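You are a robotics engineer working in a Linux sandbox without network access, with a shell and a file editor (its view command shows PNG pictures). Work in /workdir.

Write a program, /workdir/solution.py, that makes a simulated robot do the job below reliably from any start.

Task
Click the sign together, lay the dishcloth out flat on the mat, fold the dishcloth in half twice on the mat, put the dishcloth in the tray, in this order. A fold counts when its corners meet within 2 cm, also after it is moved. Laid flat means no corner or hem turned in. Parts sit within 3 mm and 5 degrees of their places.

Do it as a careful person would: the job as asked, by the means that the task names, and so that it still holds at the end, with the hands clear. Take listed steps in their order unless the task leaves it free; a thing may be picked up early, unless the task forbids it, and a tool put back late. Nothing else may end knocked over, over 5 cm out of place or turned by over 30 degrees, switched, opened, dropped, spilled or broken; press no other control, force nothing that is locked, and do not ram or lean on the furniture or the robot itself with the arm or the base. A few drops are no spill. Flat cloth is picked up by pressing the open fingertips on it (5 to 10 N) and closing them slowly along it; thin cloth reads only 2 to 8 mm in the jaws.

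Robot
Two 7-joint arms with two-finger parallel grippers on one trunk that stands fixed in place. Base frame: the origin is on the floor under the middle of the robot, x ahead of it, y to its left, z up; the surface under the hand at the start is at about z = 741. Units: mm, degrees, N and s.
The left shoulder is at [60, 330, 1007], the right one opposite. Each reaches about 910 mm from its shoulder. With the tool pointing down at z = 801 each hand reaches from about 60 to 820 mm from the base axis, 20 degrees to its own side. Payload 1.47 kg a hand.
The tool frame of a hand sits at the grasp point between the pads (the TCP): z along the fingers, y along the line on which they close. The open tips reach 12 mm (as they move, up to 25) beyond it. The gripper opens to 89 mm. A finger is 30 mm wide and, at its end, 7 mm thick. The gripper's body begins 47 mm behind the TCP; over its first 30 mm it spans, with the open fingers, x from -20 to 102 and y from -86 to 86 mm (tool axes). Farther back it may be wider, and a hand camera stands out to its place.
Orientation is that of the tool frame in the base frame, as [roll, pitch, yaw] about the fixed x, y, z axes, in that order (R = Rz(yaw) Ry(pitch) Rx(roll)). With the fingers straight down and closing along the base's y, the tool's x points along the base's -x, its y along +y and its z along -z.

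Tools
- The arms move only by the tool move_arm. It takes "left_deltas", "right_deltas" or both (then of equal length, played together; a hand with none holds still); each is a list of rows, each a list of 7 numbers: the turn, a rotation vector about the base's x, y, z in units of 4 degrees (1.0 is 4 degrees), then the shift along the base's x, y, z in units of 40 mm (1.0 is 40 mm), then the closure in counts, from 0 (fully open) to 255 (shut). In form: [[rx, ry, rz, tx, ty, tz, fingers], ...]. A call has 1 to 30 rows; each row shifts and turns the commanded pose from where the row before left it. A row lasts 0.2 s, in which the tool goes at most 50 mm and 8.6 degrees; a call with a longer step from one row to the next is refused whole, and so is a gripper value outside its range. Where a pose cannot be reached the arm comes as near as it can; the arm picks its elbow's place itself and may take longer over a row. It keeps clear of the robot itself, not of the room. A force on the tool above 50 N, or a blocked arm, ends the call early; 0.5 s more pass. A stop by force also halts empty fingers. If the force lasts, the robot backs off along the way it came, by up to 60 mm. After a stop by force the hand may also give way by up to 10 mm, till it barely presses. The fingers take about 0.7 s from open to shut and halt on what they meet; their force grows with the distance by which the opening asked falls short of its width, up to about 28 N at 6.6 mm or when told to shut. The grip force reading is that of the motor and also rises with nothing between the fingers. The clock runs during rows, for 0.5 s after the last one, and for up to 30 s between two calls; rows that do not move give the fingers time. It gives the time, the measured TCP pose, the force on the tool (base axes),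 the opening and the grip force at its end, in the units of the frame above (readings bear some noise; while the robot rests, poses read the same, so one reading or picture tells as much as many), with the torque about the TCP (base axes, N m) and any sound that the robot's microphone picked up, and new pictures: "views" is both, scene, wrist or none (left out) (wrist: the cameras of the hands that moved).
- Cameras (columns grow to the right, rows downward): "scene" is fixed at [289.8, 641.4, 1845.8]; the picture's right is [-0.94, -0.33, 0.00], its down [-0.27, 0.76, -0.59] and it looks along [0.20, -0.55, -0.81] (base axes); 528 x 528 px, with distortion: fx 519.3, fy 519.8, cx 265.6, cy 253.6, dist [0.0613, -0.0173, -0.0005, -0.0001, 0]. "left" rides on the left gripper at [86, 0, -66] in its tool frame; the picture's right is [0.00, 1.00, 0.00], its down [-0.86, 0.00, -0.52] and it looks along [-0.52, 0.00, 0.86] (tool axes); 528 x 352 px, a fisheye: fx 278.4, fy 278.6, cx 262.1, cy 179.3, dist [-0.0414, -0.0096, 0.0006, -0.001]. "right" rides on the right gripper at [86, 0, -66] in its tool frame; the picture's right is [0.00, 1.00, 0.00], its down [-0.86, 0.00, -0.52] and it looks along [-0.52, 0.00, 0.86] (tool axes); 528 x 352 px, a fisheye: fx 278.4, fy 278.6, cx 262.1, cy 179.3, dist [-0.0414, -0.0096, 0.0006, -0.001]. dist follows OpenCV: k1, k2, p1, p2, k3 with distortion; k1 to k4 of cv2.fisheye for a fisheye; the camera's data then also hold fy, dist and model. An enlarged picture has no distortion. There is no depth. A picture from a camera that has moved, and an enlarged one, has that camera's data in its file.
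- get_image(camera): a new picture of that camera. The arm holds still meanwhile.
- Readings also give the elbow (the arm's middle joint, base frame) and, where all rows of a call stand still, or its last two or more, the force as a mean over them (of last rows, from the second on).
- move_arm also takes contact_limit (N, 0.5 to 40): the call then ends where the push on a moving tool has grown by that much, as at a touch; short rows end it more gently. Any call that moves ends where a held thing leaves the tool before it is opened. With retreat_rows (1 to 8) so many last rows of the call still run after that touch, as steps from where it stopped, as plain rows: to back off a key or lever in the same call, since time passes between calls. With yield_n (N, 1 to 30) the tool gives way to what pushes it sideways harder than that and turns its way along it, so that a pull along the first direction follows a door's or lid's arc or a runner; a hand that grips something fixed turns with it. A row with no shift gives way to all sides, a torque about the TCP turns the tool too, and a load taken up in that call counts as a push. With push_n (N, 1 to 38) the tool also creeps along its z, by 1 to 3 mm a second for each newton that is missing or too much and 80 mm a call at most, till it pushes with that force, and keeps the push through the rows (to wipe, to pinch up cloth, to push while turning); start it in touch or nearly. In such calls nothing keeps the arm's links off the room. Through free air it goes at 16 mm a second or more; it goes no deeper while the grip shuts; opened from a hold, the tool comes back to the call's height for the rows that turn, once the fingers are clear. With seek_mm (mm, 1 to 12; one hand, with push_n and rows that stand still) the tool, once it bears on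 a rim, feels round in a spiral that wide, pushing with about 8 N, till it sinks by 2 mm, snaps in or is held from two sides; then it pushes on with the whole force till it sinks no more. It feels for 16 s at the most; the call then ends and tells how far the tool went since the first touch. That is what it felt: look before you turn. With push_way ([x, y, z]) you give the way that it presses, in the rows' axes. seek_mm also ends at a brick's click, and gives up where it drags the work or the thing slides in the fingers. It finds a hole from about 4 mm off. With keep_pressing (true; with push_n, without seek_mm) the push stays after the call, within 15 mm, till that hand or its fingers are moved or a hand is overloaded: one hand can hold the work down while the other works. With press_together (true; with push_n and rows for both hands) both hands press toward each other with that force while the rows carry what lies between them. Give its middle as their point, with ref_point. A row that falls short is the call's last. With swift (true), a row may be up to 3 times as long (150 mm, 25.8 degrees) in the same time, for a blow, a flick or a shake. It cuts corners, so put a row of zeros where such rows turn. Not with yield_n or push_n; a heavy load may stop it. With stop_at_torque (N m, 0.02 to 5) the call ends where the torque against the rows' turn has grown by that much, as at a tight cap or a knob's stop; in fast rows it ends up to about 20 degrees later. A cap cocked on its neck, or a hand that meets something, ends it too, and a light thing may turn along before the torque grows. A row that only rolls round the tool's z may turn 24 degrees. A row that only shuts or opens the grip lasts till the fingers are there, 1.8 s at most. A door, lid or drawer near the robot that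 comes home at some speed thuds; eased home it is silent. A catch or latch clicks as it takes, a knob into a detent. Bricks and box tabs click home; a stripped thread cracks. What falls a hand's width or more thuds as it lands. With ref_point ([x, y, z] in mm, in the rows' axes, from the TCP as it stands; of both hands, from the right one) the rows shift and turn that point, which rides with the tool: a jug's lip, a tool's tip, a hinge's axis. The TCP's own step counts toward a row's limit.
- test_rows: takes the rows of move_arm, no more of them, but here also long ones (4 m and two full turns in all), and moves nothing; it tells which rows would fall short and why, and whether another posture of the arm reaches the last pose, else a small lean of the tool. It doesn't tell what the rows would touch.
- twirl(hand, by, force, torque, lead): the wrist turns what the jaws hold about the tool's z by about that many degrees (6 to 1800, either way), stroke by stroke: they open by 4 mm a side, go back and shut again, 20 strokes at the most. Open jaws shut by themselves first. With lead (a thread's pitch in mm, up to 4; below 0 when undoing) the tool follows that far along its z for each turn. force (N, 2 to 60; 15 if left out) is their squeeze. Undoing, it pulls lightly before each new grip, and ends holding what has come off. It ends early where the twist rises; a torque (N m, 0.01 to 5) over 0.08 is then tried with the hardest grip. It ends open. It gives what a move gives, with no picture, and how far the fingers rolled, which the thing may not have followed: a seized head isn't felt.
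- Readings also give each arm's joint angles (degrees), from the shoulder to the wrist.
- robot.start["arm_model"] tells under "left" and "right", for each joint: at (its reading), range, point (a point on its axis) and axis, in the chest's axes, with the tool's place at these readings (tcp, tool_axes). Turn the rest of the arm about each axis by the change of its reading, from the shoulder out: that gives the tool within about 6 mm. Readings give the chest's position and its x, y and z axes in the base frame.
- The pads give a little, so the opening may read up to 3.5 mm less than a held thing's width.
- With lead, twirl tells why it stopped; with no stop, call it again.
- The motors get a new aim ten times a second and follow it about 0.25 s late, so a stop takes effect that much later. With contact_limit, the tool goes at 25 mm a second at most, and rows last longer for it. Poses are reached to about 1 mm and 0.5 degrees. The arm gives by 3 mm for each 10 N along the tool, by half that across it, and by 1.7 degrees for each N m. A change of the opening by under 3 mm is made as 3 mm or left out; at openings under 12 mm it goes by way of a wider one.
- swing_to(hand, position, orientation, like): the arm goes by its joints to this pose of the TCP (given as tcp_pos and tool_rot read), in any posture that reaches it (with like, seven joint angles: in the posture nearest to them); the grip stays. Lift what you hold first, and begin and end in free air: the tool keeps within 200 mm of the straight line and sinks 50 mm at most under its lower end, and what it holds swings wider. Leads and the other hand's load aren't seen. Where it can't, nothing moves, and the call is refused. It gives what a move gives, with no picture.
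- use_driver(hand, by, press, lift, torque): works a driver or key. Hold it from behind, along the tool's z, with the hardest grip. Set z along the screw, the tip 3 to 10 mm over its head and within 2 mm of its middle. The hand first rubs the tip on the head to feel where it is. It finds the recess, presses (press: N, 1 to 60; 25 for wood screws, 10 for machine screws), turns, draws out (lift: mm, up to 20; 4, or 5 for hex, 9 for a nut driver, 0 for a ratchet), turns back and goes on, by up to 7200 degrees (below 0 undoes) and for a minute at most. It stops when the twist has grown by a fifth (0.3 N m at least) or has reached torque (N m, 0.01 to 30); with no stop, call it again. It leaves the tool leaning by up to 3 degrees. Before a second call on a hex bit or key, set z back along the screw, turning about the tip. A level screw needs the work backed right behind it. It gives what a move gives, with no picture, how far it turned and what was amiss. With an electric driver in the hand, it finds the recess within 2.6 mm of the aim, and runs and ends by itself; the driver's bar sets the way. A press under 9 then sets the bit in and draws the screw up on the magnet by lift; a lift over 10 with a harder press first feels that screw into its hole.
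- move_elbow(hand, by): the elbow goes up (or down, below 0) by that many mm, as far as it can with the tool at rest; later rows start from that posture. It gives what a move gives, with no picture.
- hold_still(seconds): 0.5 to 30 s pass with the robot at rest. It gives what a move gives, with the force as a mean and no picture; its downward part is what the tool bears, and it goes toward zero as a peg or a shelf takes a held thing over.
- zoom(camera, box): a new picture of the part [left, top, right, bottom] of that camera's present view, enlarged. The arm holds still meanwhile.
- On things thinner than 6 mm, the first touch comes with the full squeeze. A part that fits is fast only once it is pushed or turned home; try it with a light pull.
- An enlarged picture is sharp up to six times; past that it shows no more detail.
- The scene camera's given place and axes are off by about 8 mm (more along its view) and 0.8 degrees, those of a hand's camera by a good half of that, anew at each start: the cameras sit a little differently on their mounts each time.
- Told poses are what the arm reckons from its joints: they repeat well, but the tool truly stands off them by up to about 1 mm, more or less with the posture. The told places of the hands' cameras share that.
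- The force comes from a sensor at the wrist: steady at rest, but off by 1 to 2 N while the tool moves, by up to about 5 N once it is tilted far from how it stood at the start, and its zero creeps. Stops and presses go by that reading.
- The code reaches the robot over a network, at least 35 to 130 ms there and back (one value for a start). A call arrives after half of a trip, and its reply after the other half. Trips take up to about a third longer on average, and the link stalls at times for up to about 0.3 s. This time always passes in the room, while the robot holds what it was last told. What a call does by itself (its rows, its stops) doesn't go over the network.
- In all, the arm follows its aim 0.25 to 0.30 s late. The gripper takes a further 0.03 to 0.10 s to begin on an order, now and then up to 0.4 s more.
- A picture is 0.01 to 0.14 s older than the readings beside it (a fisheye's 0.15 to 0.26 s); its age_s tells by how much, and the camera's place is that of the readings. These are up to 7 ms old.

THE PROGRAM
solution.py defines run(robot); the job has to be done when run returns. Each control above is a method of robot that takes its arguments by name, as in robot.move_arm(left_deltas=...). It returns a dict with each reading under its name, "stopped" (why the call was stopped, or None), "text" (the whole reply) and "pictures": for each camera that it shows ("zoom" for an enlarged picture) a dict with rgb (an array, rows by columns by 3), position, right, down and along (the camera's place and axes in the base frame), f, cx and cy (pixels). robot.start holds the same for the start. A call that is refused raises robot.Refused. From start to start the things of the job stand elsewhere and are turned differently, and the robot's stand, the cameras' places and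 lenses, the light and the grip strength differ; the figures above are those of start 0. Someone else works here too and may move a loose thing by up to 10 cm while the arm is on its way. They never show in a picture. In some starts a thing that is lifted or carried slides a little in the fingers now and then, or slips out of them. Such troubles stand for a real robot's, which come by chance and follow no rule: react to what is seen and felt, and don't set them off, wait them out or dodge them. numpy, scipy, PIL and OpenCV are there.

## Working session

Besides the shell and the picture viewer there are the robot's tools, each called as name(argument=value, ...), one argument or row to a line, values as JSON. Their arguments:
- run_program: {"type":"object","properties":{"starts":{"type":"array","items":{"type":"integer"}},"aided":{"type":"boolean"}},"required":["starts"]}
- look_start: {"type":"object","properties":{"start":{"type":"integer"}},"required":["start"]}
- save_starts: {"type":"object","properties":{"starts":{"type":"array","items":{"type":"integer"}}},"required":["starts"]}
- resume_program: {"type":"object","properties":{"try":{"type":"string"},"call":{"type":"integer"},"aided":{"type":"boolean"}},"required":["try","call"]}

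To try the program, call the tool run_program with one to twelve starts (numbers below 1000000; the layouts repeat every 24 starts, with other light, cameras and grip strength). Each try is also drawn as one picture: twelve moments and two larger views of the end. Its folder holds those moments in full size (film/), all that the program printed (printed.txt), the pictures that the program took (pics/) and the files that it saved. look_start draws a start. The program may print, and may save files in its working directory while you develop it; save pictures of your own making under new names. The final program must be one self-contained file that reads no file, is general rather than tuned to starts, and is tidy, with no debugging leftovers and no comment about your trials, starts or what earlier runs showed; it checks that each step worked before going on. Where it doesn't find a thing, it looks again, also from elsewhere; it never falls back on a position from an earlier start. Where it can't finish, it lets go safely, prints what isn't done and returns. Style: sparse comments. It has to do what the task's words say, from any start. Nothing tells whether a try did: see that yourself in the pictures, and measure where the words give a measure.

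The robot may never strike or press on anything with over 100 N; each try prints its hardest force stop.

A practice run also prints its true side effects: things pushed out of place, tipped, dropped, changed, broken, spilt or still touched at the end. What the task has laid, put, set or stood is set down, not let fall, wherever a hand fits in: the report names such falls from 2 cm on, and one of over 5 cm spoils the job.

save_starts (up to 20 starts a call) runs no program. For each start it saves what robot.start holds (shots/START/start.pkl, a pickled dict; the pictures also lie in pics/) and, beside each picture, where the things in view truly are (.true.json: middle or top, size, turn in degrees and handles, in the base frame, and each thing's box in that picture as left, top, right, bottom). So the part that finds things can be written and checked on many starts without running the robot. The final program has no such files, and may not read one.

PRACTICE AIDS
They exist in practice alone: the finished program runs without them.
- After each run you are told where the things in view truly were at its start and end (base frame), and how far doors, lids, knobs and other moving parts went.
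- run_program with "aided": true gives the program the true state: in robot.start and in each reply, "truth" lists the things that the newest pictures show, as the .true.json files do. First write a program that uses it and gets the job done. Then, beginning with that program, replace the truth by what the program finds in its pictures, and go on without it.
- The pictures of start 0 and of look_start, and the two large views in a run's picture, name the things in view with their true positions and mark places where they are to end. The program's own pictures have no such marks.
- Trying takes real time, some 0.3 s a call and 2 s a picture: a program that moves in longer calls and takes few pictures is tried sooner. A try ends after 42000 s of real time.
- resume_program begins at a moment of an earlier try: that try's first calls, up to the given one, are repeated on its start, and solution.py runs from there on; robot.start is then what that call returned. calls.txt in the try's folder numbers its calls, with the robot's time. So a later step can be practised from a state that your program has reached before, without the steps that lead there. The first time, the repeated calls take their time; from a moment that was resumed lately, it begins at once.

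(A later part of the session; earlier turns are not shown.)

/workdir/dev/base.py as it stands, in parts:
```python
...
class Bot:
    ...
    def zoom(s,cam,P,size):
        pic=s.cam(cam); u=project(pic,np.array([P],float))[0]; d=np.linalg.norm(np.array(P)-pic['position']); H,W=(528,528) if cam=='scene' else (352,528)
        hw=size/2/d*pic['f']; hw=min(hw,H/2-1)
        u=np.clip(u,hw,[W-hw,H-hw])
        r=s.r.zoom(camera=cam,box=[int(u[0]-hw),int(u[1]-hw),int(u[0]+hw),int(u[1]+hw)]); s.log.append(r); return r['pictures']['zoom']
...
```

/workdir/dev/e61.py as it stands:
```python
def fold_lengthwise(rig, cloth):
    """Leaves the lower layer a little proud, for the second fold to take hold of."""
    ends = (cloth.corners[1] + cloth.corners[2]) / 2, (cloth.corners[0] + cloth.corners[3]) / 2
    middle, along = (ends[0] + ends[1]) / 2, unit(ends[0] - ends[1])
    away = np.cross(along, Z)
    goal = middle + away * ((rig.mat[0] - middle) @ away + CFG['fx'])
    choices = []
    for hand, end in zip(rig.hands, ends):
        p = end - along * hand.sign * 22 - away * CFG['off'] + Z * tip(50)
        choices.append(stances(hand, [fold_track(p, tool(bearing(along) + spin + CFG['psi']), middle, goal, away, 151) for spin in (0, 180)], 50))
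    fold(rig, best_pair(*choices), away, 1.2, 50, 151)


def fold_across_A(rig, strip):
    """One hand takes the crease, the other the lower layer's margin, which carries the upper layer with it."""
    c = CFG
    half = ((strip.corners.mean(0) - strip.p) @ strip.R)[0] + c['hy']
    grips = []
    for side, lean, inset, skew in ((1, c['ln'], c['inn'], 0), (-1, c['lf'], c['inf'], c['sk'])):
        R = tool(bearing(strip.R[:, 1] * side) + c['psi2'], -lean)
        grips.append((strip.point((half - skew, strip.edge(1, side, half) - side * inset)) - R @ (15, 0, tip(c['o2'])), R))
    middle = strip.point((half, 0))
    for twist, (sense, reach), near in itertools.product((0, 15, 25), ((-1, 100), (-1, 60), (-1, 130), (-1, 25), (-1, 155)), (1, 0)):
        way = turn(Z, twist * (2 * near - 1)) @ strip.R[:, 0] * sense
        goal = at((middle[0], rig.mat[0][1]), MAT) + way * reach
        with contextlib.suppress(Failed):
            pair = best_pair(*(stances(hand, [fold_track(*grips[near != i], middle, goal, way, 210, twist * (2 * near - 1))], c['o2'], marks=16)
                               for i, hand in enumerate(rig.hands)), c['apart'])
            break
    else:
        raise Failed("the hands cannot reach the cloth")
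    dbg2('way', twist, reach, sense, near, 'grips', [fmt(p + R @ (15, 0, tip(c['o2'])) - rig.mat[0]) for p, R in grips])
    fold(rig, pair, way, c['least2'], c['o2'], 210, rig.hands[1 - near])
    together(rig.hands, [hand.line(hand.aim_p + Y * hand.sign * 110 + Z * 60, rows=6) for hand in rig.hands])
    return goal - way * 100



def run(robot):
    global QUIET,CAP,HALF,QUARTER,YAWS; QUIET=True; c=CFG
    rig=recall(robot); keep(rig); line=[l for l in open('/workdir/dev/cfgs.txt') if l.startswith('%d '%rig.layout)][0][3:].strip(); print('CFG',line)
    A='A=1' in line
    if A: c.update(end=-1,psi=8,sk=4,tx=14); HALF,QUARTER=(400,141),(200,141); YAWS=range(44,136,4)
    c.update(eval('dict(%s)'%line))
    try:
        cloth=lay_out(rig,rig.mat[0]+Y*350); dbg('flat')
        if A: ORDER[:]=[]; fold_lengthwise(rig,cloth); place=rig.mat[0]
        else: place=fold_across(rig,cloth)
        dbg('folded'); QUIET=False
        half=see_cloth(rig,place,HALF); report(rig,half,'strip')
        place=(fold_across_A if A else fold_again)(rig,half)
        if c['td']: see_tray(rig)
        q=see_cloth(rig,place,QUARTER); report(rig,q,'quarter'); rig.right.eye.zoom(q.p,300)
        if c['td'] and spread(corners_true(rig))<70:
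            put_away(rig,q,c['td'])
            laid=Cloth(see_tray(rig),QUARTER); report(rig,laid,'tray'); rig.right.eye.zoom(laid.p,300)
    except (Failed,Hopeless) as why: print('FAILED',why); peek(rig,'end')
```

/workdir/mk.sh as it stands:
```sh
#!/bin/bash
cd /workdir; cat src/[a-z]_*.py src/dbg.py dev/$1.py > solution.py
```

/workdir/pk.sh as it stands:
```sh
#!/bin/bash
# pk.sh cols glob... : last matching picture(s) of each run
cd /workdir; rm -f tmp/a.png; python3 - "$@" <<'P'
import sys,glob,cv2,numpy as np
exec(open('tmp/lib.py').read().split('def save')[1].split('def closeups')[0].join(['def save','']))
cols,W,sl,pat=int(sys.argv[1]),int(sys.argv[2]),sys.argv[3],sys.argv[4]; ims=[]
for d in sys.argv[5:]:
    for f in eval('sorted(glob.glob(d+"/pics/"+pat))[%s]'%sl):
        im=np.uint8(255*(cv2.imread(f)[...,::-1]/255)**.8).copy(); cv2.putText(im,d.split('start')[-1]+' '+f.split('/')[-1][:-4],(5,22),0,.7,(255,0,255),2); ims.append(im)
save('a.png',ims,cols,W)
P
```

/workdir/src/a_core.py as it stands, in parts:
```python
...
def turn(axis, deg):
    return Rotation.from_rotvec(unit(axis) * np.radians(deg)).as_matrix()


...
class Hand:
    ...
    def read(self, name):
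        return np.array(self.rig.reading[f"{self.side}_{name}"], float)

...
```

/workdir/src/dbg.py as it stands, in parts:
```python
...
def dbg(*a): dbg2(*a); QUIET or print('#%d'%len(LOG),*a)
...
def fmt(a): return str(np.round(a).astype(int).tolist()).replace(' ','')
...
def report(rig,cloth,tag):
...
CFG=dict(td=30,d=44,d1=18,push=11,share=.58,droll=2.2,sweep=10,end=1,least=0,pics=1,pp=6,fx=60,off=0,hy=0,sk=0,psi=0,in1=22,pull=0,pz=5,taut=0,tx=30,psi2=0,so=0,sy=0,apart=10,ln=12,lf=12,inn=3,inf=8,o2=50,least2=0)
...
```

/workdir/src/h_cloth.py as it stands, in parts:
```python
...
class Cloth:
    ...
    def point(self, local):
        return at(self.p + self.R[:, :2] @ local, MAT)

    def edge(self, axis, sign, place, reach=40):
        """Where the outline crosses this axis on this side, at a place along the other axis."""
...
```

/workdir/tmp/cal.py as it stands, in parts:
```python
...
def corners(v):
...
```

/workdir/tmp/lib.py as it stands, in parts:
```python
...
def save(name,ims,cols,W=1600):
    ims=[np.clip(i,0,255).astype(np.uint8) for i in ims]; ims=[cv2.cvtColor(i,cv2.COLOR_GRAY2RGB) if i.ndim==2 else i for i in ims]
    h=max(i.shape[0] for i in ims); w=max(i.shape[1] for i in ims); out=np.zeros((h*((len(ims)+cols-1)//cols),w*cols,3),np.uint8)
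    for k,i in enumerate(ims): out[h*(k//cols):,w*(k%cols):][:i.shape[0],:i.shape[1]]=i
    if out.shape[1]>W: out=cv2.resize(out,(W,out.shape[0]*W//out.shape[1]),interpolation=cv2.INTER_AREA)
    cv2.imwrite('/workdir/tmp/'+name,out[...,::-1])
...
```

run_program(
  starts=[73,74,78,82,80,72,75,77,79],
  aided=true,
)

```text
start 73: the program ran to its end; ended at 235 s after 119 calls; force stops 0; side effects: none; picture: runs/114_start73/film.png
truly, at the start (base frame, mm): card frame middle [697.0, -111.0, 769.0], turned 155.0 degrees; offer card middle [720.0, 269.0, 778.0], turned -76.0 degrees; header clip middle [720.0, 394.0, 755.0], turned -136.0 degrees; sign post middle [685.0, 221.0, 750.0], turned -93.0 degrees; sign post middle [765.0, 160.0, 749.0], turned -97.0 degrees; dishcloth middle [477.0, 346.0, 741.0], its own corners [[274.0, 496.0, 736.0], [271.0, 214.0, 738.0], [672.0, 204.0, 741.0], [676.0, 479.0, 741.0]], 100% lying open; mat top [490.0, 0.0, 741.0], turned -90.0 degrees; show tray top [533.0, -393.0, 744.0], turned -91.0 degrees; card block middle [718.0, 269.0, 750.0], turned -76.0 degrees; tray middle [533.0, -393.0, 771.0], turned -91.0 degrees; sign foot middle [715.0, 100.0, 752.0], turned -90.0 degrees
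truly, at the end (base frame, mm): card frame middle [697.0, -111.0, 769.0], turned 155.0 degrees; offer card middle [720.0, 270.0, 778.0], turned -74.0 degrees; header clip middle [720.0, 394.0, 755.0], turned -136.0 degrees; sign post middle [652.0, 224.0, 750.0], turned 96.0 degrees; sign post middle [765.0, 160.0, 749.0], turned -97.0 degrees; dishcloth middle [568.0, -414.0, 755.0], its own corners [[639.0, -327.0, 747.0], [637.0, -328.0, 748.0], [640.0, -348.0, 749.0], [623.0, -346.0, 751.0]], 26% lying open; mat top [490.0, 0.0, 741.0], turned -90.0 degrees; show tray top [533.0, -393.0, 744.0], turned -91.0 degrees; tray middle [533.0, -393.0, 771.0], turned -91.0 degrees
CFG A=1,inf=8,so=-30
#55 strip m0.95 a0.99 yaw 88 top-bottom [-5,0] [-1,2]
#64 up [[-4,0],[9,1],[-5,-13]] S20 [4.0, 4.3]
#88 quarter m0.99 a1.08 yaw 110 [[-14,-12],[5,2],[-6,-8]] SPREAD 24
#96 scoop 8.1 4.3
#99 lift [[-10,-2],[19,5],[21,-2]] S32 [4.3]
#102 hang [[-1,4],[18,1],[8,-17]] S25 [4.0]
#118 tray m0.69 a0.95 yaw 124 [[-2,0],[9,-18],[22,-7]] SPREAD 25

start 74: the program ran to its end; ended at 262 s after 132 calls; force stops 0; side effects: none; picture: runs/114_start74/film.png
truly, at the start (base frame, mm): card frame middle [746.0, -218.0, 768.0], turned 42.0 degrees; offer card middle [724.0, 163.0, 778.0], turned -62.0 degrees; header clip middle [749.0, 254.0, 755.0], turned -138.0 degrees; sign post middle [667.0, -189.0, 749.0], turned -68.0 degrees; dishcloth middle [449.0, 237.0, 739.0], its own corners [[273.0, 397.0, 711.0], [276.0, 119.0, 690.0], [634.0, 90.0, 742.0], [655.0, 361.0, 741.0]], 95% lying open; mat top [490.0, -100.0, 741.0], turned -90.0 degrees; show tray top [610.0, -449.0, 744.0], turned -94.0 degrees; card block middle [723.0, 162.0, 750.0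], turned -62.0 degrees; sign foot middle [715.0, 0.0, 752.0], turned -90.0 degrees
truly, at the end (base frame, mm): card frame middle [746.0, -218.0, 768.0], turned 42.0 degrees; offer card middle [724.0, 163.0, 778.0], turned -62.0 degrees; header clip middle [749.0, 254.0, 755.0], turned -138.0 degrees; sign post middle [616.0, 197.0, 749.0], turned 124.0 degrees; sign post middle [667.0, -189.0, 749.0], turned -68.0 degrees; dishcloth middle [653.0, -437.0, 755.0], its own corners [[713.0, -358.0, 746.0], [727.0, -363.0, 745.0], [748.0, -361.0, 749.0], [735.0, -382.0, 754.0]], 25% lying open; mat top [490.0, -100.0, 741.0], turned -90.0 degrees; show tray top [610.0, -449.0, 744.0], turned -94.0 degrees; tray middle [610.0, -449.0, 771.0], turned -94.0 degrees
CFG A=1,inf=22,so=0
#60 strip m0.93 a0.98 yaw 90 top-bottom [-4,-1] [-1,5]
#74 up [[-1,1],[-1,2],[22,-8]] S40 [2.3, 4.4]
#102 quarter m0.97 a1.02 yaw 100 [[-4,-3],[-13,7],[13,5]] SPREAD 26
#112 scoop 6.0 3.2
#115 lift [[-7,-3],[1,2],[15,-7]] S23 [3.2]
#118 hang [[-6,4],[-4,-2],[18,-17]] S57 [3.2]
#131 tray m0.56 a0.92 yaw 45 [[13,-6],[-13,16],[-19,-8]] SPREAD 35

start 78: the program ran to its end; ended at 197 s after 93 calls; force stops 0; side effects: none; picture: runs/114_start78/film.png
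truly, at the start (base frame, mm): card frame middle [730.0, -184.0, 768.0], turned 11.0 degrees; offer card middle [705.0, 273.0, 778.0], turned -88.0 degrees; header clip middle [632.0, 271.0, 755.0], turned 58.0 degrees; sign post middle [732.0, 163.0, 749.0], turned -108.0 degrees; sign post middle [698.0, 32.0, 749.0], turned -12.0 degrees; dishcloth middle [421.0, 375.0, 740.0], its own corners [[241.0, 553.0, 741.0], [213.0, 275.0, 709.0], [593.0, 205.0, 742.0], [638.0, 483.0, 741.0]], 100% lying open; mat top [440.0, 50.0, 741.0], turned -90.0 degrees; show tray top [475.0, -394.0, 744.0], turned -90.0 degrees; tray middle [475.0, -394.0, 771.0], turned -90.0 degrees; sign foot middle [665.0, 150.0, 752.0], turned -90.0 degrees; card block middle [703.0, 273.0, 750.0], turned -88.0 degrees
truly, at the end (base frame, mm): card frame middle [730.0, -184.0, 768.0], turned 11.0 degrees; offer card middle [705.0, 273.0, 778.0], turned -88.0 degrees; header clip middle [632.0, 271.0, 755.0], turned 58.0 degrees; sign post middle [732.0, 163.0, 749.0], turned -108.0 degrees; sign post middle [698.0, 32.0, 749.0], turned -12.0 degrees; dishcloth middle [471.0, -30.0, 746.0], its own corners [[369.0, 22.0, 744.0], [379.0, 37.0, 742.0], [370.0, 44.0, 743.0], [420.0, 76.0, 742.0]], 29% lying open; mat top [440.0, 50.0, 741.0], turned -90.0 degrees; show tray top [475.0, -394.0, 744.0], turned -90.0 degrees
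CFG A=1,inf=22,pull=8,taut=8,so=0
#58 strip m0.95 a0.99 yaw 90 top-bottom [-3,0] [-1,4]
#68 up [[-5,-2],[7,2],[50,11]] S60 [8.0, 4.1]
#92 quarter m0.97 a1.10 yaw 108 [[-14,-11],[-6,9],[51,24]] SPREAD 74

start 82: the program ran to its end; ended at 248 s after 125 calls; force stops 0; side effects: none; picture: runs/114_start82/film.png
truly, at the start (base frame, mm): card frame middle [700.0, -240.0, 768.0], turned -79.0 degrees; offer card middle [743.0, 162.0, 778.0], turned -100.0 degrees; header clip middle [721.0, 269.0, 755.0], turned -3.0 degrees; sign post middle [676.0, -98.0, 750.0], turned -20.0 degrees; sign post middle [767.0, -70.0, 749.0], turned 109.0 degrees; dishcloth middle [461.0, 312.0, 740.0], its own corners [[267.0, 431.0, 698.0], [274.0, 153.0, 736.0], [673.0, 198.0, 741.0], [637.0, 477.0, 741.0]], 100% lying open; mat top [490.0, -50.0, 741.0], turned -90.0 degrees; show tray top [592.0, -472.0, 744.0], turned -91.0 degrees; sign foot middle [715.0, 50.0, 752.0], turned -90.0 degrees
truly, at the end (base frame, mm): card frame middle [700.0, -240.0, 768.0], turned -79.0 degrees; offer card middle [743.0, 162.0, 778.0], turned -100.0 degrees; header clip middle [721.0, 269.0, 755.0], turned -3.0 degrees; sign post middle [676.0, -98.0, 750.0], turned -20.0 degrees; sign post middle [767.0, -70.0, 749.0], turned 109.0 degrees; dishcloth middle [627.0, -479.0, 753.0], its own corners [[715.0, -403.0, 747.0], [719.0, -406.0, 747.0], [719.0, -421.0, 749.0], [695.0, -404.0, 749.0]], 25% lying open; mat top [490.0, -50.0, 741.0], turned -90.0 degrees; show tray top [592.0, -472.0, 744.0], turned -91.0 degrees; tray middle [592.0, -472.0, 771.0], turned -91.0 degrees
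CFG A=1,inf=35,so=-15
#56 strip m0.95 a1.00 yaw 90 top-bottom [-3,0] [0,3]
#70 up [[-3,-4],[8,-2],[-6,-15]] S19 [8.7, 6.3]
#96 quarter m0.97 a1.03 yaw 100 [[-8,-7],[1,1],[-10,-10]] SPREAD 16
#105 scoop 6.3 4.5
#108 lift [[-9,-1],[19,2],[-2,-23]] S37 [4.5]
#111 hang [[-1,7],[17,-1],[-8,-31]] S52 [3.6]
#124 tray m0.58 a0.92 yaw 45 [[5,-1],[-11,-11],[18,-16]] SPREAD 29

start 80: the program ran to its end; ended at 304 s after 150 calls; force stops 0; side effects: none; picture: runs/114_start80/film.png
truly, at the start (base frame, mm): card frame middle [684.0, -127.0, 768.0], turned -114.0 degrees; offer card middle [679.0, 257.0, 778.0], turned -88.0 degrees; header clip middle [702.0, 403.0, 755.0], turned 6.0 degrees; sign post middle [610.0, 261.0, 749.0], turned -27.0 degrees; sign post middle [803.0, -183.0, 749.0], turned 130.0 degrees; dishcloth middle [409.0, 314.0, 740.0], its own corners [[273.0, 526.0, 741.0], [222.0, 265.0, 677.0], [545.0, 121.0, 742.0], [633.0, 347.0, 741.0]], 97% lying open; mat top [440.0, 0.0, 741.0], turned -90.0 degrees; show tray top [522.0, -421.0, 744.0], turned -87.0 degrees; card block middle [677.0, 256.0, 750.0], turned -88.0 degrees; sign foot middle [665.0, 100.0, 752.0], turned -90.0 degrees; tray middle [522.0, -421.0, 771.0], turned -87.0 degrees
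truly, at the end (base frame, mm): card frame middle [684.0, -127.0, 768.0], turned -114.0 degrees; offer card middle [679.0, 257.0, 778.0], turned -88.0 degrees; header clip middle [702.0, 403.0, 755.0], turned 6.0 degrees; sign post middle [610.0, 261.0, 749.0], turned -27.0 degrees; sign post middle [803.0, -183.0, 749.0], turned 130.0 degrees; dishcloth middle [562.0, -422.0, 756.0], its own corners [[619.0, -337.0, 748.0], [646.0, -377.0, 746.0], [680.0, -421.0, 764.0], [657.0, -385.0, 747.0]], 25% lying open; mat top [440.0, 0.0, 741.0], turned -90.0 degrees; show tray top [522.0, -421.0, 744.0], turned -87.0 degrees; tray middle [522.0, -421.0, 771.0], turned -87.0 degrees
CFG A=1,inf=35,pull=8,taut=8
#81 strip m0.95 a0.99 yaw 90 top-bottom [-3,0] [1,1]
#94 up [[-7,-2],[-13,0],[-17,-21]] S28 [4.0, 11.2]
#120 quarter m0.98 a1.09 yaw 98 [[-19,-14],[-26,12],[-32,-2]] SPREAD 32
#128 scoop 8.0 3.6
#131 lift [[-15,-6],[33,40],[14,16]] S67 [3.2]
#134 hang [[-23,-10],[46,37],[16,7]] S86 [3.2]
#149 tray m0.59 a0.91 yaw 134 [[-8,-48],[6,55],[-2,13]] SPREAD 105

start 72: the program ran to its end; ended at 204 s after 99 calls; force stops 0; side effects: none; picture: runs/114_start72/film.png
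truly, at the start (base frame, mm): card frame middle [678.0, -317.0, 769.0], turned -164.0 degrees; offer card middle [693.0, 149.0, 778.0], turned -87.0 degrees; header clip middle [689.0, 272.0, 755.0], turned 82.0 degrees; sign post middle [685.0, -209.0, 749.0], turned 176.0 degrees; sign post middle [670.0, -111.0, 749.0], turned 98.0 degrees; dishcloth middle [458.0, 253.0, 739.0], its own corners [[316.0, 462.0, 741.0], [273.0, 199.0, 674.0], [592.0, 52.0, 742.0], [691.0, 315.0, 741.0]], 100% lying open; mat top [490.0, -100.0, 741.0], turned -90.0 degrees; show tray top [545.0, -543.0, 744.0], turned -80.0 degrees
truly, at the end (base frame, mm): card frame middle [678.0, -317.0, 769.0], turned -164.0 degrees; offer card middle [693.0, 149.0, 778.0], turned -87.0 degrees; header clip middle [689.0, 272.0, 755.0], turned 82.0 degrees; sign post middle [685.0, -209.0, 749.0], turned 176.0 degrees; sign post middle [670.0, -111.0, 749.0], turned 98.0 degrees; dishcloth middle [469.0, -242.0, 749.0], its own corners [[331.0, -245.0, 744.0], [472.0, -254.0, 742.0], [433.0, -113.0, 742.0], [425.0, -108.0, 744.0]], 39% lying open; mat top [490.0, -100.0, 741.0], turned -90.0 degrees; show tray top [545.0, -543.0, 744.0], turned -80.0 degrees
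CFG inf=22,pull=12,taut=12,pics=2
#60 strip m0.93 a0.97 yaw 0 top-bottom [2,2] [4,-4]
#98 quarter m0.99 a1.50 yaw 0 [[-141,39],[-9,141],[-146,47]] SPREAD 167

start 75: the program ran to its end; ended at 202 s after 99 calls; force stops 0; side effects: none; picture: runs/114_start75/film.png
truly, at the start (base frame, mm): card frame middle [620.0, -316.0, 769.0], turned -156.0 degrees; offer card middle [679.0, 106.0, 778.0], turned -88.0 degrees; header clip middle [637.0, 122.0, 755.0], turned -90.0 degrees; sign post middle [657.0, -143.0, 749.0], turned 165.0 degrees; sign post middle [663.0, -226.0, 749.0], turned -94.0 degrees; dishcloth middle [408.0, 213.0, 740.0], its own corners [[218.0, 345.0, 702.0], [217.0, 64.0, 725.0], [614.0, 87.0, 741.0], [593.0, 368.0, 741.0]], 100% lying open; mat top [440.0, -150.0, 741.0], turned -90.0 degrees; show tray top [544.0, -545.0, 744.0], turned -101.0 degrees; card block middle [677.0, 106.0, 750.0], turned -88.0 degrees; sign foot middle [665.0, -50.0, 752.0], turned -90.0 degrees; leaflet middle [838.0, -18.0, 873.0], turned -98.0 degrees
truly, at the end (base frame, mm): card frame middle [620.0, -316.0, 769.0], turned -156.0 degrees; offer card middle [679.0, 106.0, 778.0], turned -88.0 degrees; header clip middle [637.0, 122.0, 755.0], turned -90.0 degrees; sign post middle [657.0, -143.0, 749.0], turned 165.0 degrees; sign post middle [663.0, -226.0, 749.0], turned -94.0 degrees; dishcloth middle [409.0, -225.0, 753.0], its own corners [[271.0, -219.0, 745.0], [414.0, -209.0, 742.0], [390.0, -232.0, 744.0], [333.0, -178.0, 742.0]], 31% lying open; mat top [440.0, -150.0, 741.0], turned -90.0 degrees; show tray top [544.0, -545.0, 744.0], turned -101.0 degrees
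CFG inf=22,pull=20,taut=12,pics=2
#60 strip m0.92 a0.96 yaw 0 top-bottom [1,4] [2,-2]
#98 quarter m0.93 a1.17 yaw -45 [[-33,1],[-108,94],[-35,79]] SPREAD 143

start 77: the program ran to its end; ended at 197 s after 100 calls; force stops 0; side effects: none; picture: runs/114_start77/film.png
truly, at the start (base frame, mm): card frame middle [683.0, -55.0, 768.0], turned -178.0 degrees; offer card middle [697.0, 162.0, 778.0], turned -103.0 degrees; header clip middle [634.0, 251.0, 755.0], turned 95.0 degrees; sign post middle [738.0, -223.0, 749.0], turned 125.0 degrees; sign post middle [677.0, -166.0, 749.0], turned -86.0 degrees; dishcloth middle [400.0, 307.0, 739.0], its own corners [[221.0, 406.0, 675.0], [227.0, 132.0, 738.0], [622.0, 213.0, 741.0], [561.0, 488.0, 741.0]], 100% lying open; mat top [440.0, -50.0, 741.0], turned -90.0 degrees; show tray top [524.0, -487.0, 744.0], turned -81.0 degrees; sign foot middle [665.0, 50.0, 752.0], turned -90.0 degrees; card block middle [696.0, 162.0, 750.0], turned -103.0 degrees; tray middle [524.0, -487.0, 771.0], turned -81.0 degrees
truly, at the end (base frame, mm): card frame middle [683.0, -55.0, 768.0], turned -178.0 degrees; offer card middle [697.0, 162.0, 778.0], turned -103.0 degrees; header clip middle [634.0, 251.0, 755.0], turned 95.0 degrees; sign post middle [738.0, -223.0, 749.0], turned 125.0 degrees; sign post middle [677.0, -166.0, 749.0], turned -86.0 degrees; dishcloth middle [420.0, -149.0, 749.0], its own corners [[264.0, -180.0, 745.0], [404.0, -159.0, 742.0], [412.0, -12.0, 742.0], [386.0, -13.0, 742.0]], 39% lying open; mat top [440.0, -50.0, 741.0], turned -90.0 degrees; show tray top [524.0, -487.0, 744.0], turned -81.0 degrees
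CFG inf=35,pull=12,taut=12,pics=2,so=30
#61 strip m0.94 a0.97 yaw 0 top-bottom [2,3] [2,-3]
#74 up [[-88,-27],[3,-1],[-88,-24]] S193 [2.4, 2.0]
#99 quarter m0.99 a1.53 yaw -5 [[-147,5],[33,138],[-144,31]] SPREAD 224

start 79: the program ran to its end; ended at 212 s after 100 calls; force stops 0; side effects: none; picture: runs/114_start79/film.png
truly, at the start (base frame, mm): card frame middle [712.0, -244.0, 768.0], turned 175.0 degrees; offer card middle [581.0, 219.0, 778.0], turned -60.0 degrees; header clip middle [592.0, 334.0, 755.0], turned -137.0 degrees; sign post middle [651.0, -147.0, 749.0], turned -98.0 degrees; sign post middle [597.0, -94.0, 749.0], turned 95.0 degrees; dishcloth middle [361.0, 337.0, 739.0], its own corners [[212.0, 542.0, 741.0], [173.0, 276.0, 679.0], [502.0, 141.0, 742.0], [592.0, 407.0, 741.0]], 100% lying open; mat top [390.0, -50.0, 741.0], turned -90.0 degrees; show tray top [499.0, -434.0, 744.0], turned -95.0 degrees; card block middle [579.0, 218.0, 750.0], turned -60.0 degrees; sign foot middle [615.0, 50.0, 752.0], turned -90.0 degrees; leaflet middle [812.0, 90.0, 873.0], turned -90.0 degrees
truly, at the end (base frame, mm): card frame middle [712.0, -244.0, 768.0], turned 175.0 degrees; offer card middle [581.0, 219.0, 778.0], turned -60.0 degrees; header clip middle [586.0, 336.0, 755.0], turned -144.0 degrees; sign post middle [651.0, -147.0, 749.0], turned -98.0 degrees; sign post middle [597.0, -94.0, 749.0], turned 95.0 degrees; dishcloth middle [366.0, -101.0, 749.0], its own corners [[203.0, -94.0, 744.0], [374.0, -149.0, 742.0], [355.0, 30.0, 742.0], [329.0, 8.0, 742.0]], 38% lying open; mat top [390.0, -50.0, 741.0], turned -90.0 degrees; show tray top [499.0, -434.0, 744.0], turned -95.0 degrees
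CFG inf=50,pull=15,taut=15,pics=2
#61 strip m0.92 a0.96 yaw 0 top-bottom [1,0] [3,-3]
#99 quarter m0.95 a1.42 yaw -46 [[112,141],[-83,159],[78,144]] SPREAD 196
```

```bash
cd /workdir; python3 - <<'P'
exec(open('/workdir/tmp/lib.py').read())
ims=[]
for n in (72,75,77,79): ims.append(cv2.resize(cv2.imread(sorted(glob.glob(f'runs/114_start{n}/pics/*zoom.png'))[0])[...,::-1],(400,400)))
for n in (73,74,82,80):
    for f in sorted(glob.glob(f'runs/114_start{n}/pics/*zoom.png')): ims.append(cv2.resize(cv2.imread(f)[...,::-1],(400,400)))
save('a.png',ims,4,1500)
P
```

```text
(no output)
```

View /workdir/tmp/a.png

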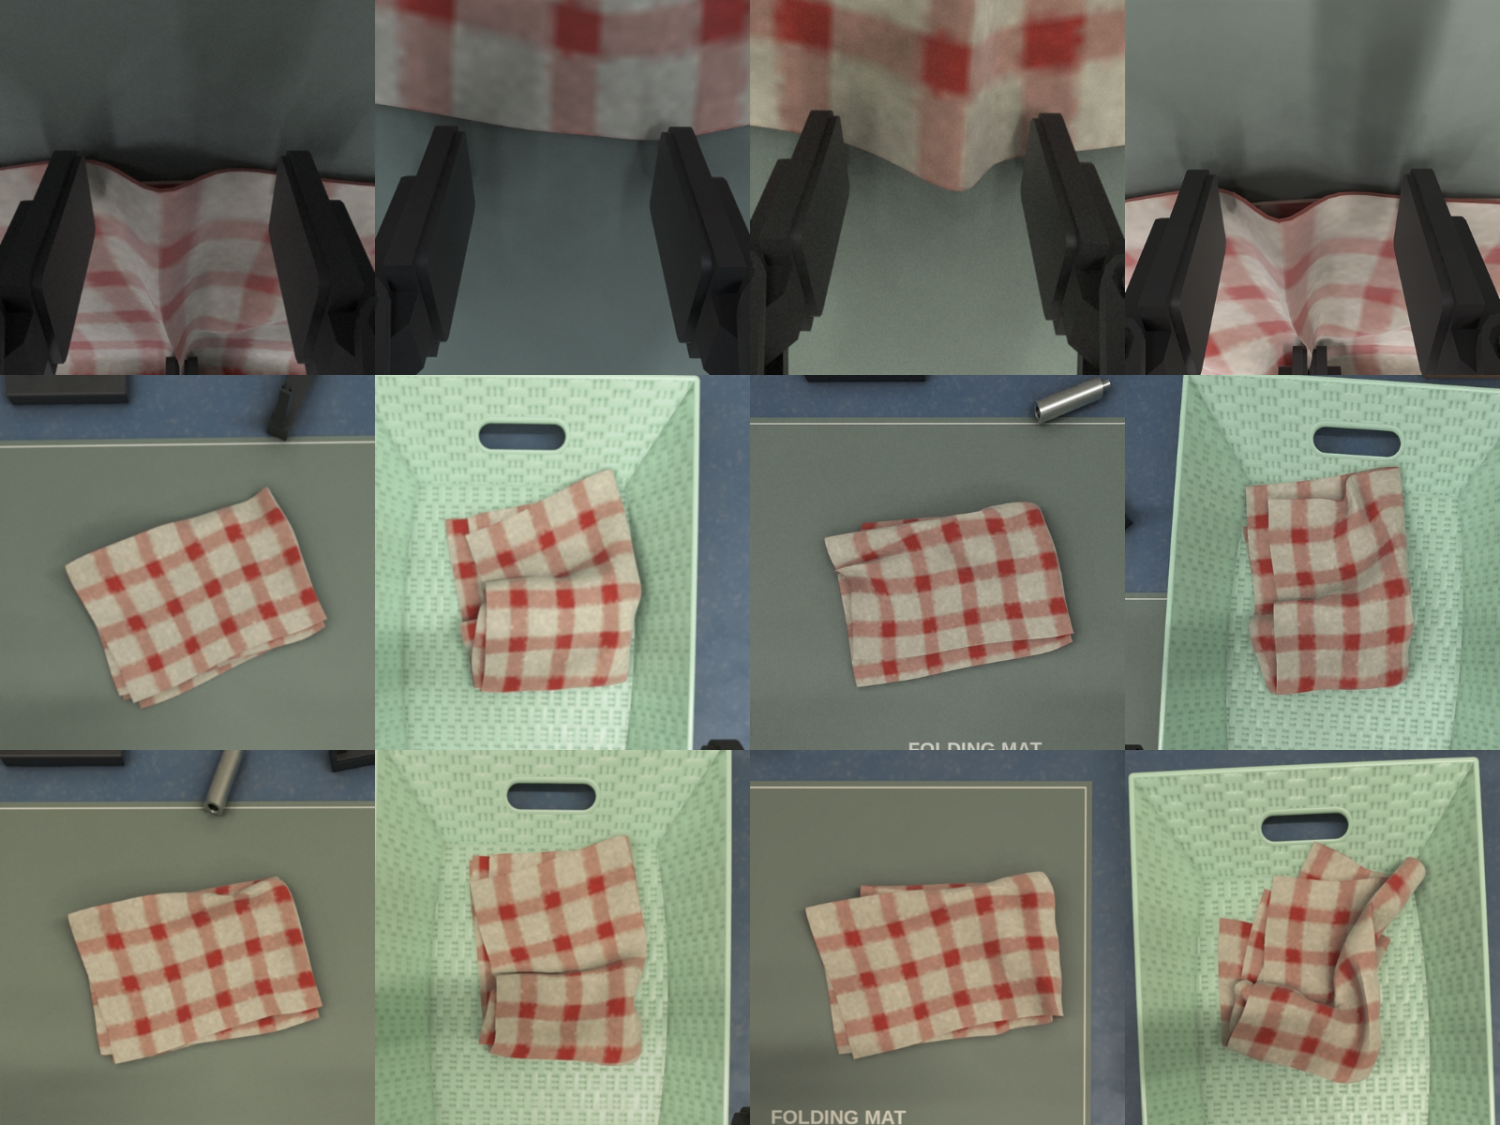

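```bash
cd /workdir && python3 - <<'P'
e=open('dev/e61.py').read()
e=e.replace("middle, goal, away, 151) for spin","middle, goal, turn(Z, CFG['slant']) @ away, 151) for spin")
e=e.replace("""    half = ((strip.corners.mean(0) - strip.p) @ strip.R)[0] + c['hy']
""","""    local = (strip.corners - strip.p) @ strip.R
    mids = {1: local[2:, 0].mean(), -1: local[:2, 0].mean()}; half = local[:, 0].mean()
    dbg('lean %.1f' % (mids[-1] - mids[1]), fmt(local[:, :2]))
""")
e=e.replace("strip.point((half - skew, strip.edge(1, side, half)","strip.point((mids[side] - skew, strip.edge(1, side, half)")
e=e.replace("sk=4,tx=14","sk=0,tx=14,slant=0").replace("report(rig,half,'strip')","report(rig,half,'strip'); rig.right.eye.zoom(half.p,440)")
open('dev/e61.py','w').write(e)
P
cat > dev/cfgs.txt <<'P'
73 A=1,slant=0
74 A=1,slant=-4
78 A=1,slant=-8
82 A=1,slant=-12
80 A=1,slant=6
72 A=1,slant=-6,psi=0
75 A=1,slant=-16
77 A=1,slant=-8,psi=14
P
./mk.sh e61
```

```text
(no output)
```

run_program(
  starts=[73,74,78,82,80,72,75,77],
  aided=true,
)

```text
start 73: the program ran to its end; ended at 247 s after 123 calls; force stops 0; side effects: none; picture: runs/115_start73/film.png
truly, at the start (base frame, mm): card frame middle [697.0, -111.0, 769.0], turned 155.0 degrees; offer card middle [720.0, 269.0, 778.0], turned -76.0 degrees; header clip middle [720.0, 394.0, 755.0], turned -136.0 degrees; sign post middle [685.0, 221.0, 750.0], turned -93.0 degrees; sign post middle [765.0, 160.0, 749.0], turned -97.0 degrees; dishcloth middle [477.0, 346.0, 741.0], its own corners [[274.0, 496.0, 736.0], [271.0, 214.0, 738.0], [672.0, 204.0, 741.0], [676.0, 479.0, 741.0]], 100% lying open; mat top [490.0, 0.0, 741.0], turned -90.0 degrees; show tray top [533.0, -393.0,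 744.0], turned -91.0 degrees; card block middle [718.0, 269.0, 750.0], turned -76.0 degrees; tray middle [533.0, -393.0, 771.0], turned -91.0 degrees; sign foot middle [715.0, 100.0, 752.0], turned -90.0 degrees
truly, at the end (base frame, mm): card frame middle [697.0, -111.0, 769.0], turned 155.0 degrees; offer card middle [720.0, 269.0, 778.0], turned -76.0 degrees; header clip middle [720.0, 394.0, 755.0], turned -136.0 degrees; sign post middle [651.0, 216.0, 750.0], turned -89.0 degrees; sign post middle [765.0, 160.0, 749.0], turned -97.0 degrees; dishcloth middle [563.0, -385.0, 751.0], its own corners [[652.0, -308.0, 746.0], [661.0, -312.0, 748.0], [663.0, -345.0, 749.0], [667.0, -341.0, 751.0]], 29% lying open; mat top [490.0, 0.0, 741.0], turned -90.0 degrees; show tray top [533.0, -393.0, 744.0], turned -91.0 degrees; tray middle [533.0, -393.0, 771.0], turned -91.0 degrees
CFG A=1,slant=0
#55 strip m0.95 a0.99 yaw 88 top-bottom [-4,1] [0,3]
#56 lean 9.9 [[-200,-73],[206,-73],[196,69],[-209,71]]
#65 up [[-8,-3],[17,0],[8,-10]] S29 [6.5, 3.1]
#89 quarter m0.99 a1.08 yaw 108 [[-7,-5],[13,2],[8,-8]] SPREAD 22
#100 scoop 6.8 4.3
#103 lift [[-3,-1],[25,2],[18,-7]] S28 [4.3]
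#106 hang [[-3,4],[32,1],[25,-12]] S38 [4.3]
#122 tray m0.71 a1.07 yaw 45 [[9,-4],[-25,-22],[-25,-16]] SPREAD 39

start 74: the program ran to its end; ended at 93 s after 47 calls; force stops 1, the hardest at 56 N; side effects: show towel is still touched; picture: runs/115_start74/film.png
truly, at the start (base frame, mm): card frame middle [746.0, -218.0, 768.0], turned 42.0 degrees; offer card middle [724.0, 163.0, 778.0], turned -62.0 degrees; header clip middle [749.0, 254.0, 755.0], turned -138.0 degrees; sign post middle [667.0, -189.0, 749.0], turned -68.0 degrees; dishcloth middle [449.0, 237.0, 739.0], its own corners [[273.0, 397.0, 711.0], [276.0, 119.0, 690.0], [634.0, 90.0, 742.0], [655.0, 361.0, 741.0]], 95% lying open; mat top [490.0, -100.0, 741.0], turned -90.0 degrees; show tray top [610.0, -449.0, 744.0], turned -94.0 degrees; card block middle [723.0, 162.0, 750.0], turned -62.0 degrees; sign foot middle [715.0, 0.0, 752.0], turned -90.0 degrees
truly, at the end (base frame, mm): card frame middle [746.0, -218.0, 768.0], turned 42.0 degrees; offer card middle [724.0, 163.0, 778.0], turned -62.0 degrees; header clip middle [749.0, 254.0, 755.0], turned -138.0 degrees; sign post middle [616.0, 197.0, 749.0], turned 124.0 degrees; sign post middle [667.0, -189.0, 749.0], turned -68.0 degrees; dishcloth middle [490.0, -81.0, 744.0], its own corners [[428.0, -288.0, 743.0], [427.0, -284.0, 742.0], [431.0, 115.0, 742.0], [426.0, 113.0, 743.0]], 47% lying open; mat top [490.0, -100.0, 741.0], turned -90.0 degrees; show tray top [610.0, -449.0, 744.0], turned -94.0 degrees; card block middle [723.0, 162.0, 750.0], turned -62.0 degrees; sign foot middle [715.0, 0.0, 752.0], turned -90.0 degrees; tray middle [610.0, -449.0, 771.0], turned -94.0 degrees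; leaflet middle [909.0, 0.0, 873.0], turned -90.0 degrees
CFG A=1,slant=-4
FAILED stopped in row 6 (left hand): the force on the tool passed its limit at 56 N (the readings are from after the stop); the commanded pose is now the measured one

start 78: the program ran to its end; ended at 248 s after 122 calls; force stops 0; side effects: none; picture: runs/115_start78/film.png
truly, at the start (base frame, mm): card frame middle [730.0, -184.0, 768.0], turned 11.0 degrees; offer card middle [705.0, 273.0, 778.0], turned -88.0 degrees; header clip middle [632.0, 271.0, 755.0], turned 58.0 degrees; sign post middle [732.0, 163.0, 749.0], turned -108.0 degrees; sign post middle [698.0, 32.0, 749.0], turned -12.0 degrees; dishcloth middle [421.0, 375.0, 740.0], its own corners [[241.0, 553.0, 741.0], [213.0, 275.0, 709.0], [593.0, 205.0, 742.0], [638.0, 483.0, 741.0]], 100% lying open; mat top [440.0, 50.0, 741.0], turned -90.0 degrees; show tray top [475.0, -394.0, 744.0], turned -90.0 degrees; tray middle [475.0, -394.0, 771.0], turned -90.0 degrees; sign foot middle [665.0, 150.0, 752.0], turned -90.0 degrees; card block middle [703.0, 273.0, 750.0], turned -88.0 degrees
truly, at the end (base frame, mm): card frame middle [730.0, -184.0, 768.0], turned 11.0 degrees; offer card middle [705.0, 273.0, 778.0], turned -88.0 degrees; header clip middle [632.0, 271.0, 755.0], turned 58.0 degrees; sign post middle [732.0, 163.0, 749.0], turned -108.0 degrees; sign post middle [698.0, 32.0, 749.0], turned -12.0 degrees; dishcloth middle [425.0, -395.0, 754.0], its own corners [[340.0, -468.0, 746.0], [336.0, -464.0, 749.0], [342.0, -431.0, 749.0], [338.0, -448.0, 746.0]], 26% lying open; mat top [440.0, 50.0, 741.0], turned -90.0 degrees; show tray top [475.0, -394.0, 744.0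], turned -90.0 degrees; tray middle [475.0, -394.0, 771.0], turned -90.0 degrees
CFG A=1,slant=-8
#58 strip m0.95 a0.99 yaw 89 top-bottom [-5,-1] [-3,4]
#59 lean 10.4 [[-198,-72],[207,-72],[197,71],[-209,69]]
#67 up [[-10,-4],[21,2],[8,-10]] S37 [4.1, 3.2]
#92 quarter m0.99 a1.11 yaw 112 [[-9,-7],[21,8],[9,-1]] SPREAD 34
#102 scoop 8.4 6.9
#105 lift [[-5,-1],[32,4],[17,-6]] S38 [6.9]
#108 hang [[-1,4],[33,3],[14,-11]] S34 [6.4]
#121 tray m0.61 a0.94 yaw 110 [[2,5],[17,-29],[7,-14]] SPREAD 37

start 82: the program ran to its end; ended at 88 s after 44 calls; force stops 1, the hardest at 54 N; side effects: show towel is still touched; picture: runs/115_start82/film.png
truly, at the start (base frame, mm): card frame middle [700.0, -240.0, 768.0], turned -79.0 degrees; offer card middle [743.0, 162.0, 778.0], turned -100.0 degrees; header clip middle [721.0, 269.0, 755.0], turned -3.0 degrees; sign post middle [676.0, -98.0, 750.0], turned -20.0 degrees; sign post middle [767.0, -70.0, 749.0], turned 109.0 degrees; dishcloth middle [461.0, 312.0, 740.0], its own corners [[267.0, 431.0, 698.0], [274.0, 153.0, 736.0], [673.0, 198.0, 741.0], [637.0, 477.0, 741.0]], 100% lying open; mat top [490.0, -50.0, 741.0], turned -90.0 degrees; show tray top [592.0, -472.0, 744.0], turned -91.0 degrees; sign foot middle [715.0, 50.0, 752.0], turned -90.0 degrees
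truly, at the end (base frame, mm): card frame middle [700.0, -240.0, 768.0], turned -79.0 degrees; offer card middle [743.0, 162.0, 778.0], turned -100.0 degrees; header clip middle [721.0, 269.0, 755.0], turned -3.0 degrees; sign post middle [676.0, -98.0, 750.0], turned -20.0 degrees; sign post middle [767.0, -70.0, 749.0], turned 109.0 degrees; dishcloth middle [492.0, -44.0, 743.0], its own corners [[423.0, -250.0, 743.0], [424.0, -246.0, 742.0], [439.0, 154.0, 742.0], [430.0, 152.0, 743.0]], 48% lying open; mat top [490.0, -50.0, 741.0], turned -90.0 degrees; show tray top [592.0, -472.0, 744.0], turned -91.0 degrees; sign foot middle [715.0, 50.0, 752.0], turned -90.0 degrees; card block middle [741.0, 163.0, 750.0], turned -100.0 degrees; tray middle [592.0, -472.0, 771.0], turned -91.0 degrees; leaflet middle [909.0, 50.0, 873.0], turned -90.0 degrees
CFG A=1,slant=-12
FAILED stopped in row 6 (left hand): the force on the tool passed its limit at 54 N (the readings are from after the stop); the commanded pose is now the measured one

start 80: the program ran to its end; ended at 291 s after 149 calls; force stops 0; side effects: none; picture: runs/115_start80/film.png
truly, at the start (base frame, mm): card frame middle [684.0, -127.0, 768.0], turned -114.0 degrees; offer card middle [679.0, 257.0, 778.0], turned -88.0 degrees; header clip middle [702.0, 403.0, 755.0], turned 6.0 degrees; sign post middle [610.0, 261.0, 749.0], turned -27.0 degrees; sign post middle [803.0, -183.0, 749.0], turned 130.0 degrees; dishcloth middle [409.0, 314.0, 740.0], its own corners [[273.0, 526.0, 741.0], [222.0, 265.0, 677.0], [545.0, 121.0, 742.0], [633.0, 347.0, 741.0]], 97% lying open; mat top [440.0, 0.0, 741.0], turned -90.0 degrees; show tray top [522.0, -421.0, 744.0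], turned -87.0 degrees; card block middle [677.0, 256.0, 750.0], turned -88.0 degrees; sign foot middle [665.0, 100.0, 752.0], turned -90.0 degrees; tray middle [522.0, -421.0, 771.0], turned -87.0 degrees
truly, at the end (base frame, mm): card frame middle [684.0, -127.0, 768.0], turned -114.0 degrees; offer card middle [679.0, 257.0, 778.0], turned -88.0 degrees; header clip middle [702.0, 403.0, 755.0], turned 6.0 degrees; sign post middle [610.0, 261.0, 749.0], turned -27.0 degrees; sign post middle [803.0, -183.0, 749.0], turned 130.0 degrees; dishcloth middle [551.0, -417.0, 748.0], its own corners [[631.0, -329.0, 747.0], [639.0, -332.0, 748.0], [652.0, -370.0, 749.0], [649.0, -362.0, 750.0]], 30% lying open; mat top [440.0, 0.0, 741.0], turned -90.0 degrees; show tray top [522.0, -421.0, 744.0], turned -87.0 degrees; tray middle [522.0, -421.0, 771.0], turned -87.0 degrees
CFG A=1,slant=6
#81 strip m0.95 a1.00 yaw 90 top-bottom [-4,0] [2,2]
#82 lean 12.3 [[-199,-72],[209,-76],[194,66],[-209,72]]
#93 up [[-7,-3],[23,1],[7,-13]] S31 [6.8, 6.4]
#117 quarter m0.99 a1.11 yaw 112 [[-9,-5],[19,5],[6,-6]] SPREAD 30
#127 scoop 6.8 4.8
#130 lift [[-5,-2],[26,-1],[16,-9]] S31 [4.8]
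#133 hang [[-5,4],[34,0],[26,-10]] S43 [4.4]
#148 tray m0.70 a1.08 yaw 45 [[8,-4],[-36,-18],[-28,-14]] SPREAD 46

start 72: the program ran to its end; ended at 255 s after 129 calls; force stops 0; side effects: none; picture: runs/115_start72/film.png
truly, at the start (base frame, mm): card frame middle [678.0, -317.0, 769.0], turned -164.0 degrees; offer card middle [693.0, 149.0, 778.0], turned -87.0 degrees; header clip middle [689.0, 272.0, 755.0], turned 82.0 degrees; sign post middle [685.0, -209.0, 749.0], turned 176.0 degrees; sign post middle [670.0, -111.0, 749.0], turned 98.0 degrees; dishcloth middle [458.0, 253.0, 739.0], its own corners [[316.0, 462.0, 741.0], [273.0, 199.0, 674.0], [592.0, 52.0, 742.0], [691.0, 315.0, 741.0]], 100% lying open; mat top [490.0, -100.0, 741.0], turned -90.0 degrees; show tray top [545.0, -543.0, 744.0], turned -80.0 degrees
truly, at the end (base frame, mm): card frame middle [678.0, -317.0, 769.0], turned -164.0 degrees; offer card middle [693.0, 149.0, 778.0], turned -87.0 degrees; header clip middle [689.0, 272.0, 755.0], turned 82.0 degrees; sign post middle [685.0, -209.0, 749.0], turned 176.0 degrees; sign post middle [670.0, -111.0, 749.0], turned 98.0 degrees; dishcloth middle [605.0, -527.0, 757.0], its own corners [[589.0, -446.0, 745.0], [650.0, -446.0, 745.0], [666.0, -483.0, 745.0], [685.0, -472.0, 768.0]], 25% lying open; mat top [490.0, -100.0, 741.0], turned -90.0 degrees; show tray top [545.0, -543.0, 744.0], turned -80.0 degrees; tray middle [545.0, -543.0, 771.0], turned -80.0 degrees
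CFG A=1,slant=-6,psi=0
#58 strip m0.94 a1.00 yaw 90 top-bottom [-9,3] [-6,7]
#59 lean 6.7 [[-198,-70],[203,-80],[202,67],[-210,75]]
#73 up [[-15,-6],[17,1],[0,-13]] S40 [3.7, 2.7]
#101 quarter m0.98 a1.09 yaw 108 [[-15,-7],[14,3],[3,-8]] SPREAD 30
#109 scoop 7.1 3.1
#112 lift [[-11,-8],[46,1],[39,-18]] S58 [3.1]
#115 hang [[-14,-8],[34,3],[28,-24]] S74 [2.7]
#128 tray m0.67 a0.98 yaw 45 [[-43,-43],[37,-15],[43,6]] SPREAD 102

start 75: the program ran to its end; ended at 97 s after 47 calls; force stops 1, the hardest at 67 N; side effects: show towel is still touched; picture: runs/115_start75/film.png
truly, at the start (base frame, mm): card frame middle [620.0, -316.0, 769.0], turned -156.0 degrees; offer card middle [679.0, 106.0, 778.0], turned -88.0 degrees; header clip middle [637.0, 122.0, 755.0], turned -90.0 degrees; sign post middle [657.0, -143.0, 749.0], turned 165.0 degrees; sign post middle [663.0, -226.0, 749.0], turned -94.0 degrees; dishcloth middle [408.0, 213.0, 740.0], its own corners [[218.0, 345.0, 702.0], [217.0, 64.0, 725.0], [614.0, 87.0, 741.0], [593.0, 368.0, 741.0]], 100% lying open; mat top [440.0, -150.0, 741.0], turned -90.0 degrees; show tray top [544.0, -545.0, 744.0], turned -101.0 degrees; card block middle [677.0, 106.0, 750.0], turned -88.0 degrees; sign foot middle [665.0, -50.0, 752.0], turned -90.0 degrees; leaflet middle [838.0, -18.0, 873.0], turned -98.0 degrees
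truly, at the end (base frame, mm): card frame middle [620.0, -316.0, 769.0], turned -156.0 degrees; offer card middle [679.0, 106.0, 778.0], turned -88.0 degrees; header clip middle [637.0, 122.0, 755.0], turned -90.0 degrees; sign post middle [657.0, -143.0, 749.0], turned 165.0 degrees; sign post middle [663.0, -226.0, 749.0], turned -94.0 degrees; dishcloth middle [443.0, -125.0, 744.0], its own corners [[373.0, -331.0, 743.0], [373.0, -325.0, 742.0], [391.0, 74.0, 742.0], [381.0, 70.0, 743.0]], 47% lying open; mat top [440.0, -150.0, 741.0], turned -90.0 degrees; show tray top [544.0, -545.0, 744.0], turned -101.0 degrees; card block middle [677.0, 106.0, 750.0], turned -88.0 degrees; sign foot middle [665.0, -50.0, 752.0], turned -90.0 degrees; tray middle [544.0, -545.0, 771.0], turned -101.0 degrees; leaflet middle [838.0, -18.0, 873.0], turned -98.0 degrees
CFG A=1,slant=-16
FAILED stopped in row 6 (left hand): the force on the tool passed its limit at 67 N (the readings are from after the stop); the commanded pose is now the measured one

start 77: the program ran to its end; ended at 92 s after 45 calls; force stops 1, the hardest at 62 N; side effects: show towel is still touched; picture: runs/115_start77/film.png
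truly, at the start (base frame, mm): card frame middle [683.0, -55.0, 768.0], turned -178.0 degrees; offer card middle [697.0, 162.0, 778.0], turned -103.0 degrees; header clip middle [634.0, 251.0, 755.0], turned 95.0 degrees; sign post middle [738.0, -223.0, 749.0], turned 125.0 degrees; sign post middle [677.0, -166.0, 749.0], turned -86.0 degrees; dishcloth middle [400.0, 307.0, 739.0], its own corners [[221.0, 406.0, 675.0], [227.0, 132.0, 738.0], [622.0, 213.0, 741.0], [561.0, 488.0, 741.0]], 100% lying open; mat top [440.0, -50.0, 741.0], turned -90.0 degrees; show tray top [524.0, -487.0, 744.0], turned -81.0 degrees; sign foot middle [665.0, 50.0, 752.0], turned -90.0 degrees; card block middle [696.0, 162.0, 750.0], turned -103.0 degrees; tray middle [524.0, -487.0, 771.0], turned -81.0 degrees
truly, at the end (base frame, mm): card frame middle [683.0, -55.0, 768.0], turned -178.0 degrees; offer card middle [697.0, 162.0, 778.0], turned -103.0 degrees; header clip middle [634.0, 251.0, 755.0], turned 95.0 degrees; sign post middle [738.0, -223.0, 749.0], turned 125.0 degrees; sign post middle [677.0, -166.0, 749.0], turned -86.0 degrees; dishcloth middle [441.0, -45.0, 744.0], its own corners [[375.0, -249.0, 743.0], [374.0, -248.0, 742.0], [384.0, 150.0, 742.0], [381.0, 152.0, 744.0]], 48% lying open; mat top [440.0, -50.0, 741.0], turned -90.0 degrees; show tray top [524.0, -487.0, 744.0], turned -81.0 degrees; sign foot middle [665.0, 50.0, 752.0], turned -90.0 degrees; card block middle [696.0, 162.0, 750.0], turned -103.0 degrees; tray middle [524.0, -487.0, 771.0], turned -81.0 degrees; leaflet middle [855.0, 56.0, 873.0], turned -92.0 degrees
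CFG A=1,slant=-8,psi=14
FAILED stopped in row 6 (left hand): the force on the tool passed its limit at 62 N (the readings are from after the stop); the commanded pose is now the measured one
```

```bash
cd /workdir && tail -4 runs/115_start74/calls.txt | cut -c1-400; tail -3 runs/115_start82/calls.txt | cut -c1-400; cat runs/115_start82/log.txt | tail -5; ./pk.sh 3 1500 "0:3" "*_zoom.png" runs/115_start73 runs/115_start78
```

```text
44 84.2 s get_image
45 90.8 s move_arm
46 92.8 s move_arm
47 92.9 s get_image
42 86.1 s move_arm
43 88.2 s move_arm
44 88.2 s get_image
#32 open m0.95 a0.98 yaw 88 at [0,4] warp 4 err 3
#32 flat
#39 pinch [2.4, 2.4]
#41 up [-4,-2] [3,5] [2.4, 2.4]
#44 end [[-67,-202,2],[-66,-198,1],[-51,202,1],[-60,200,2]] 
```

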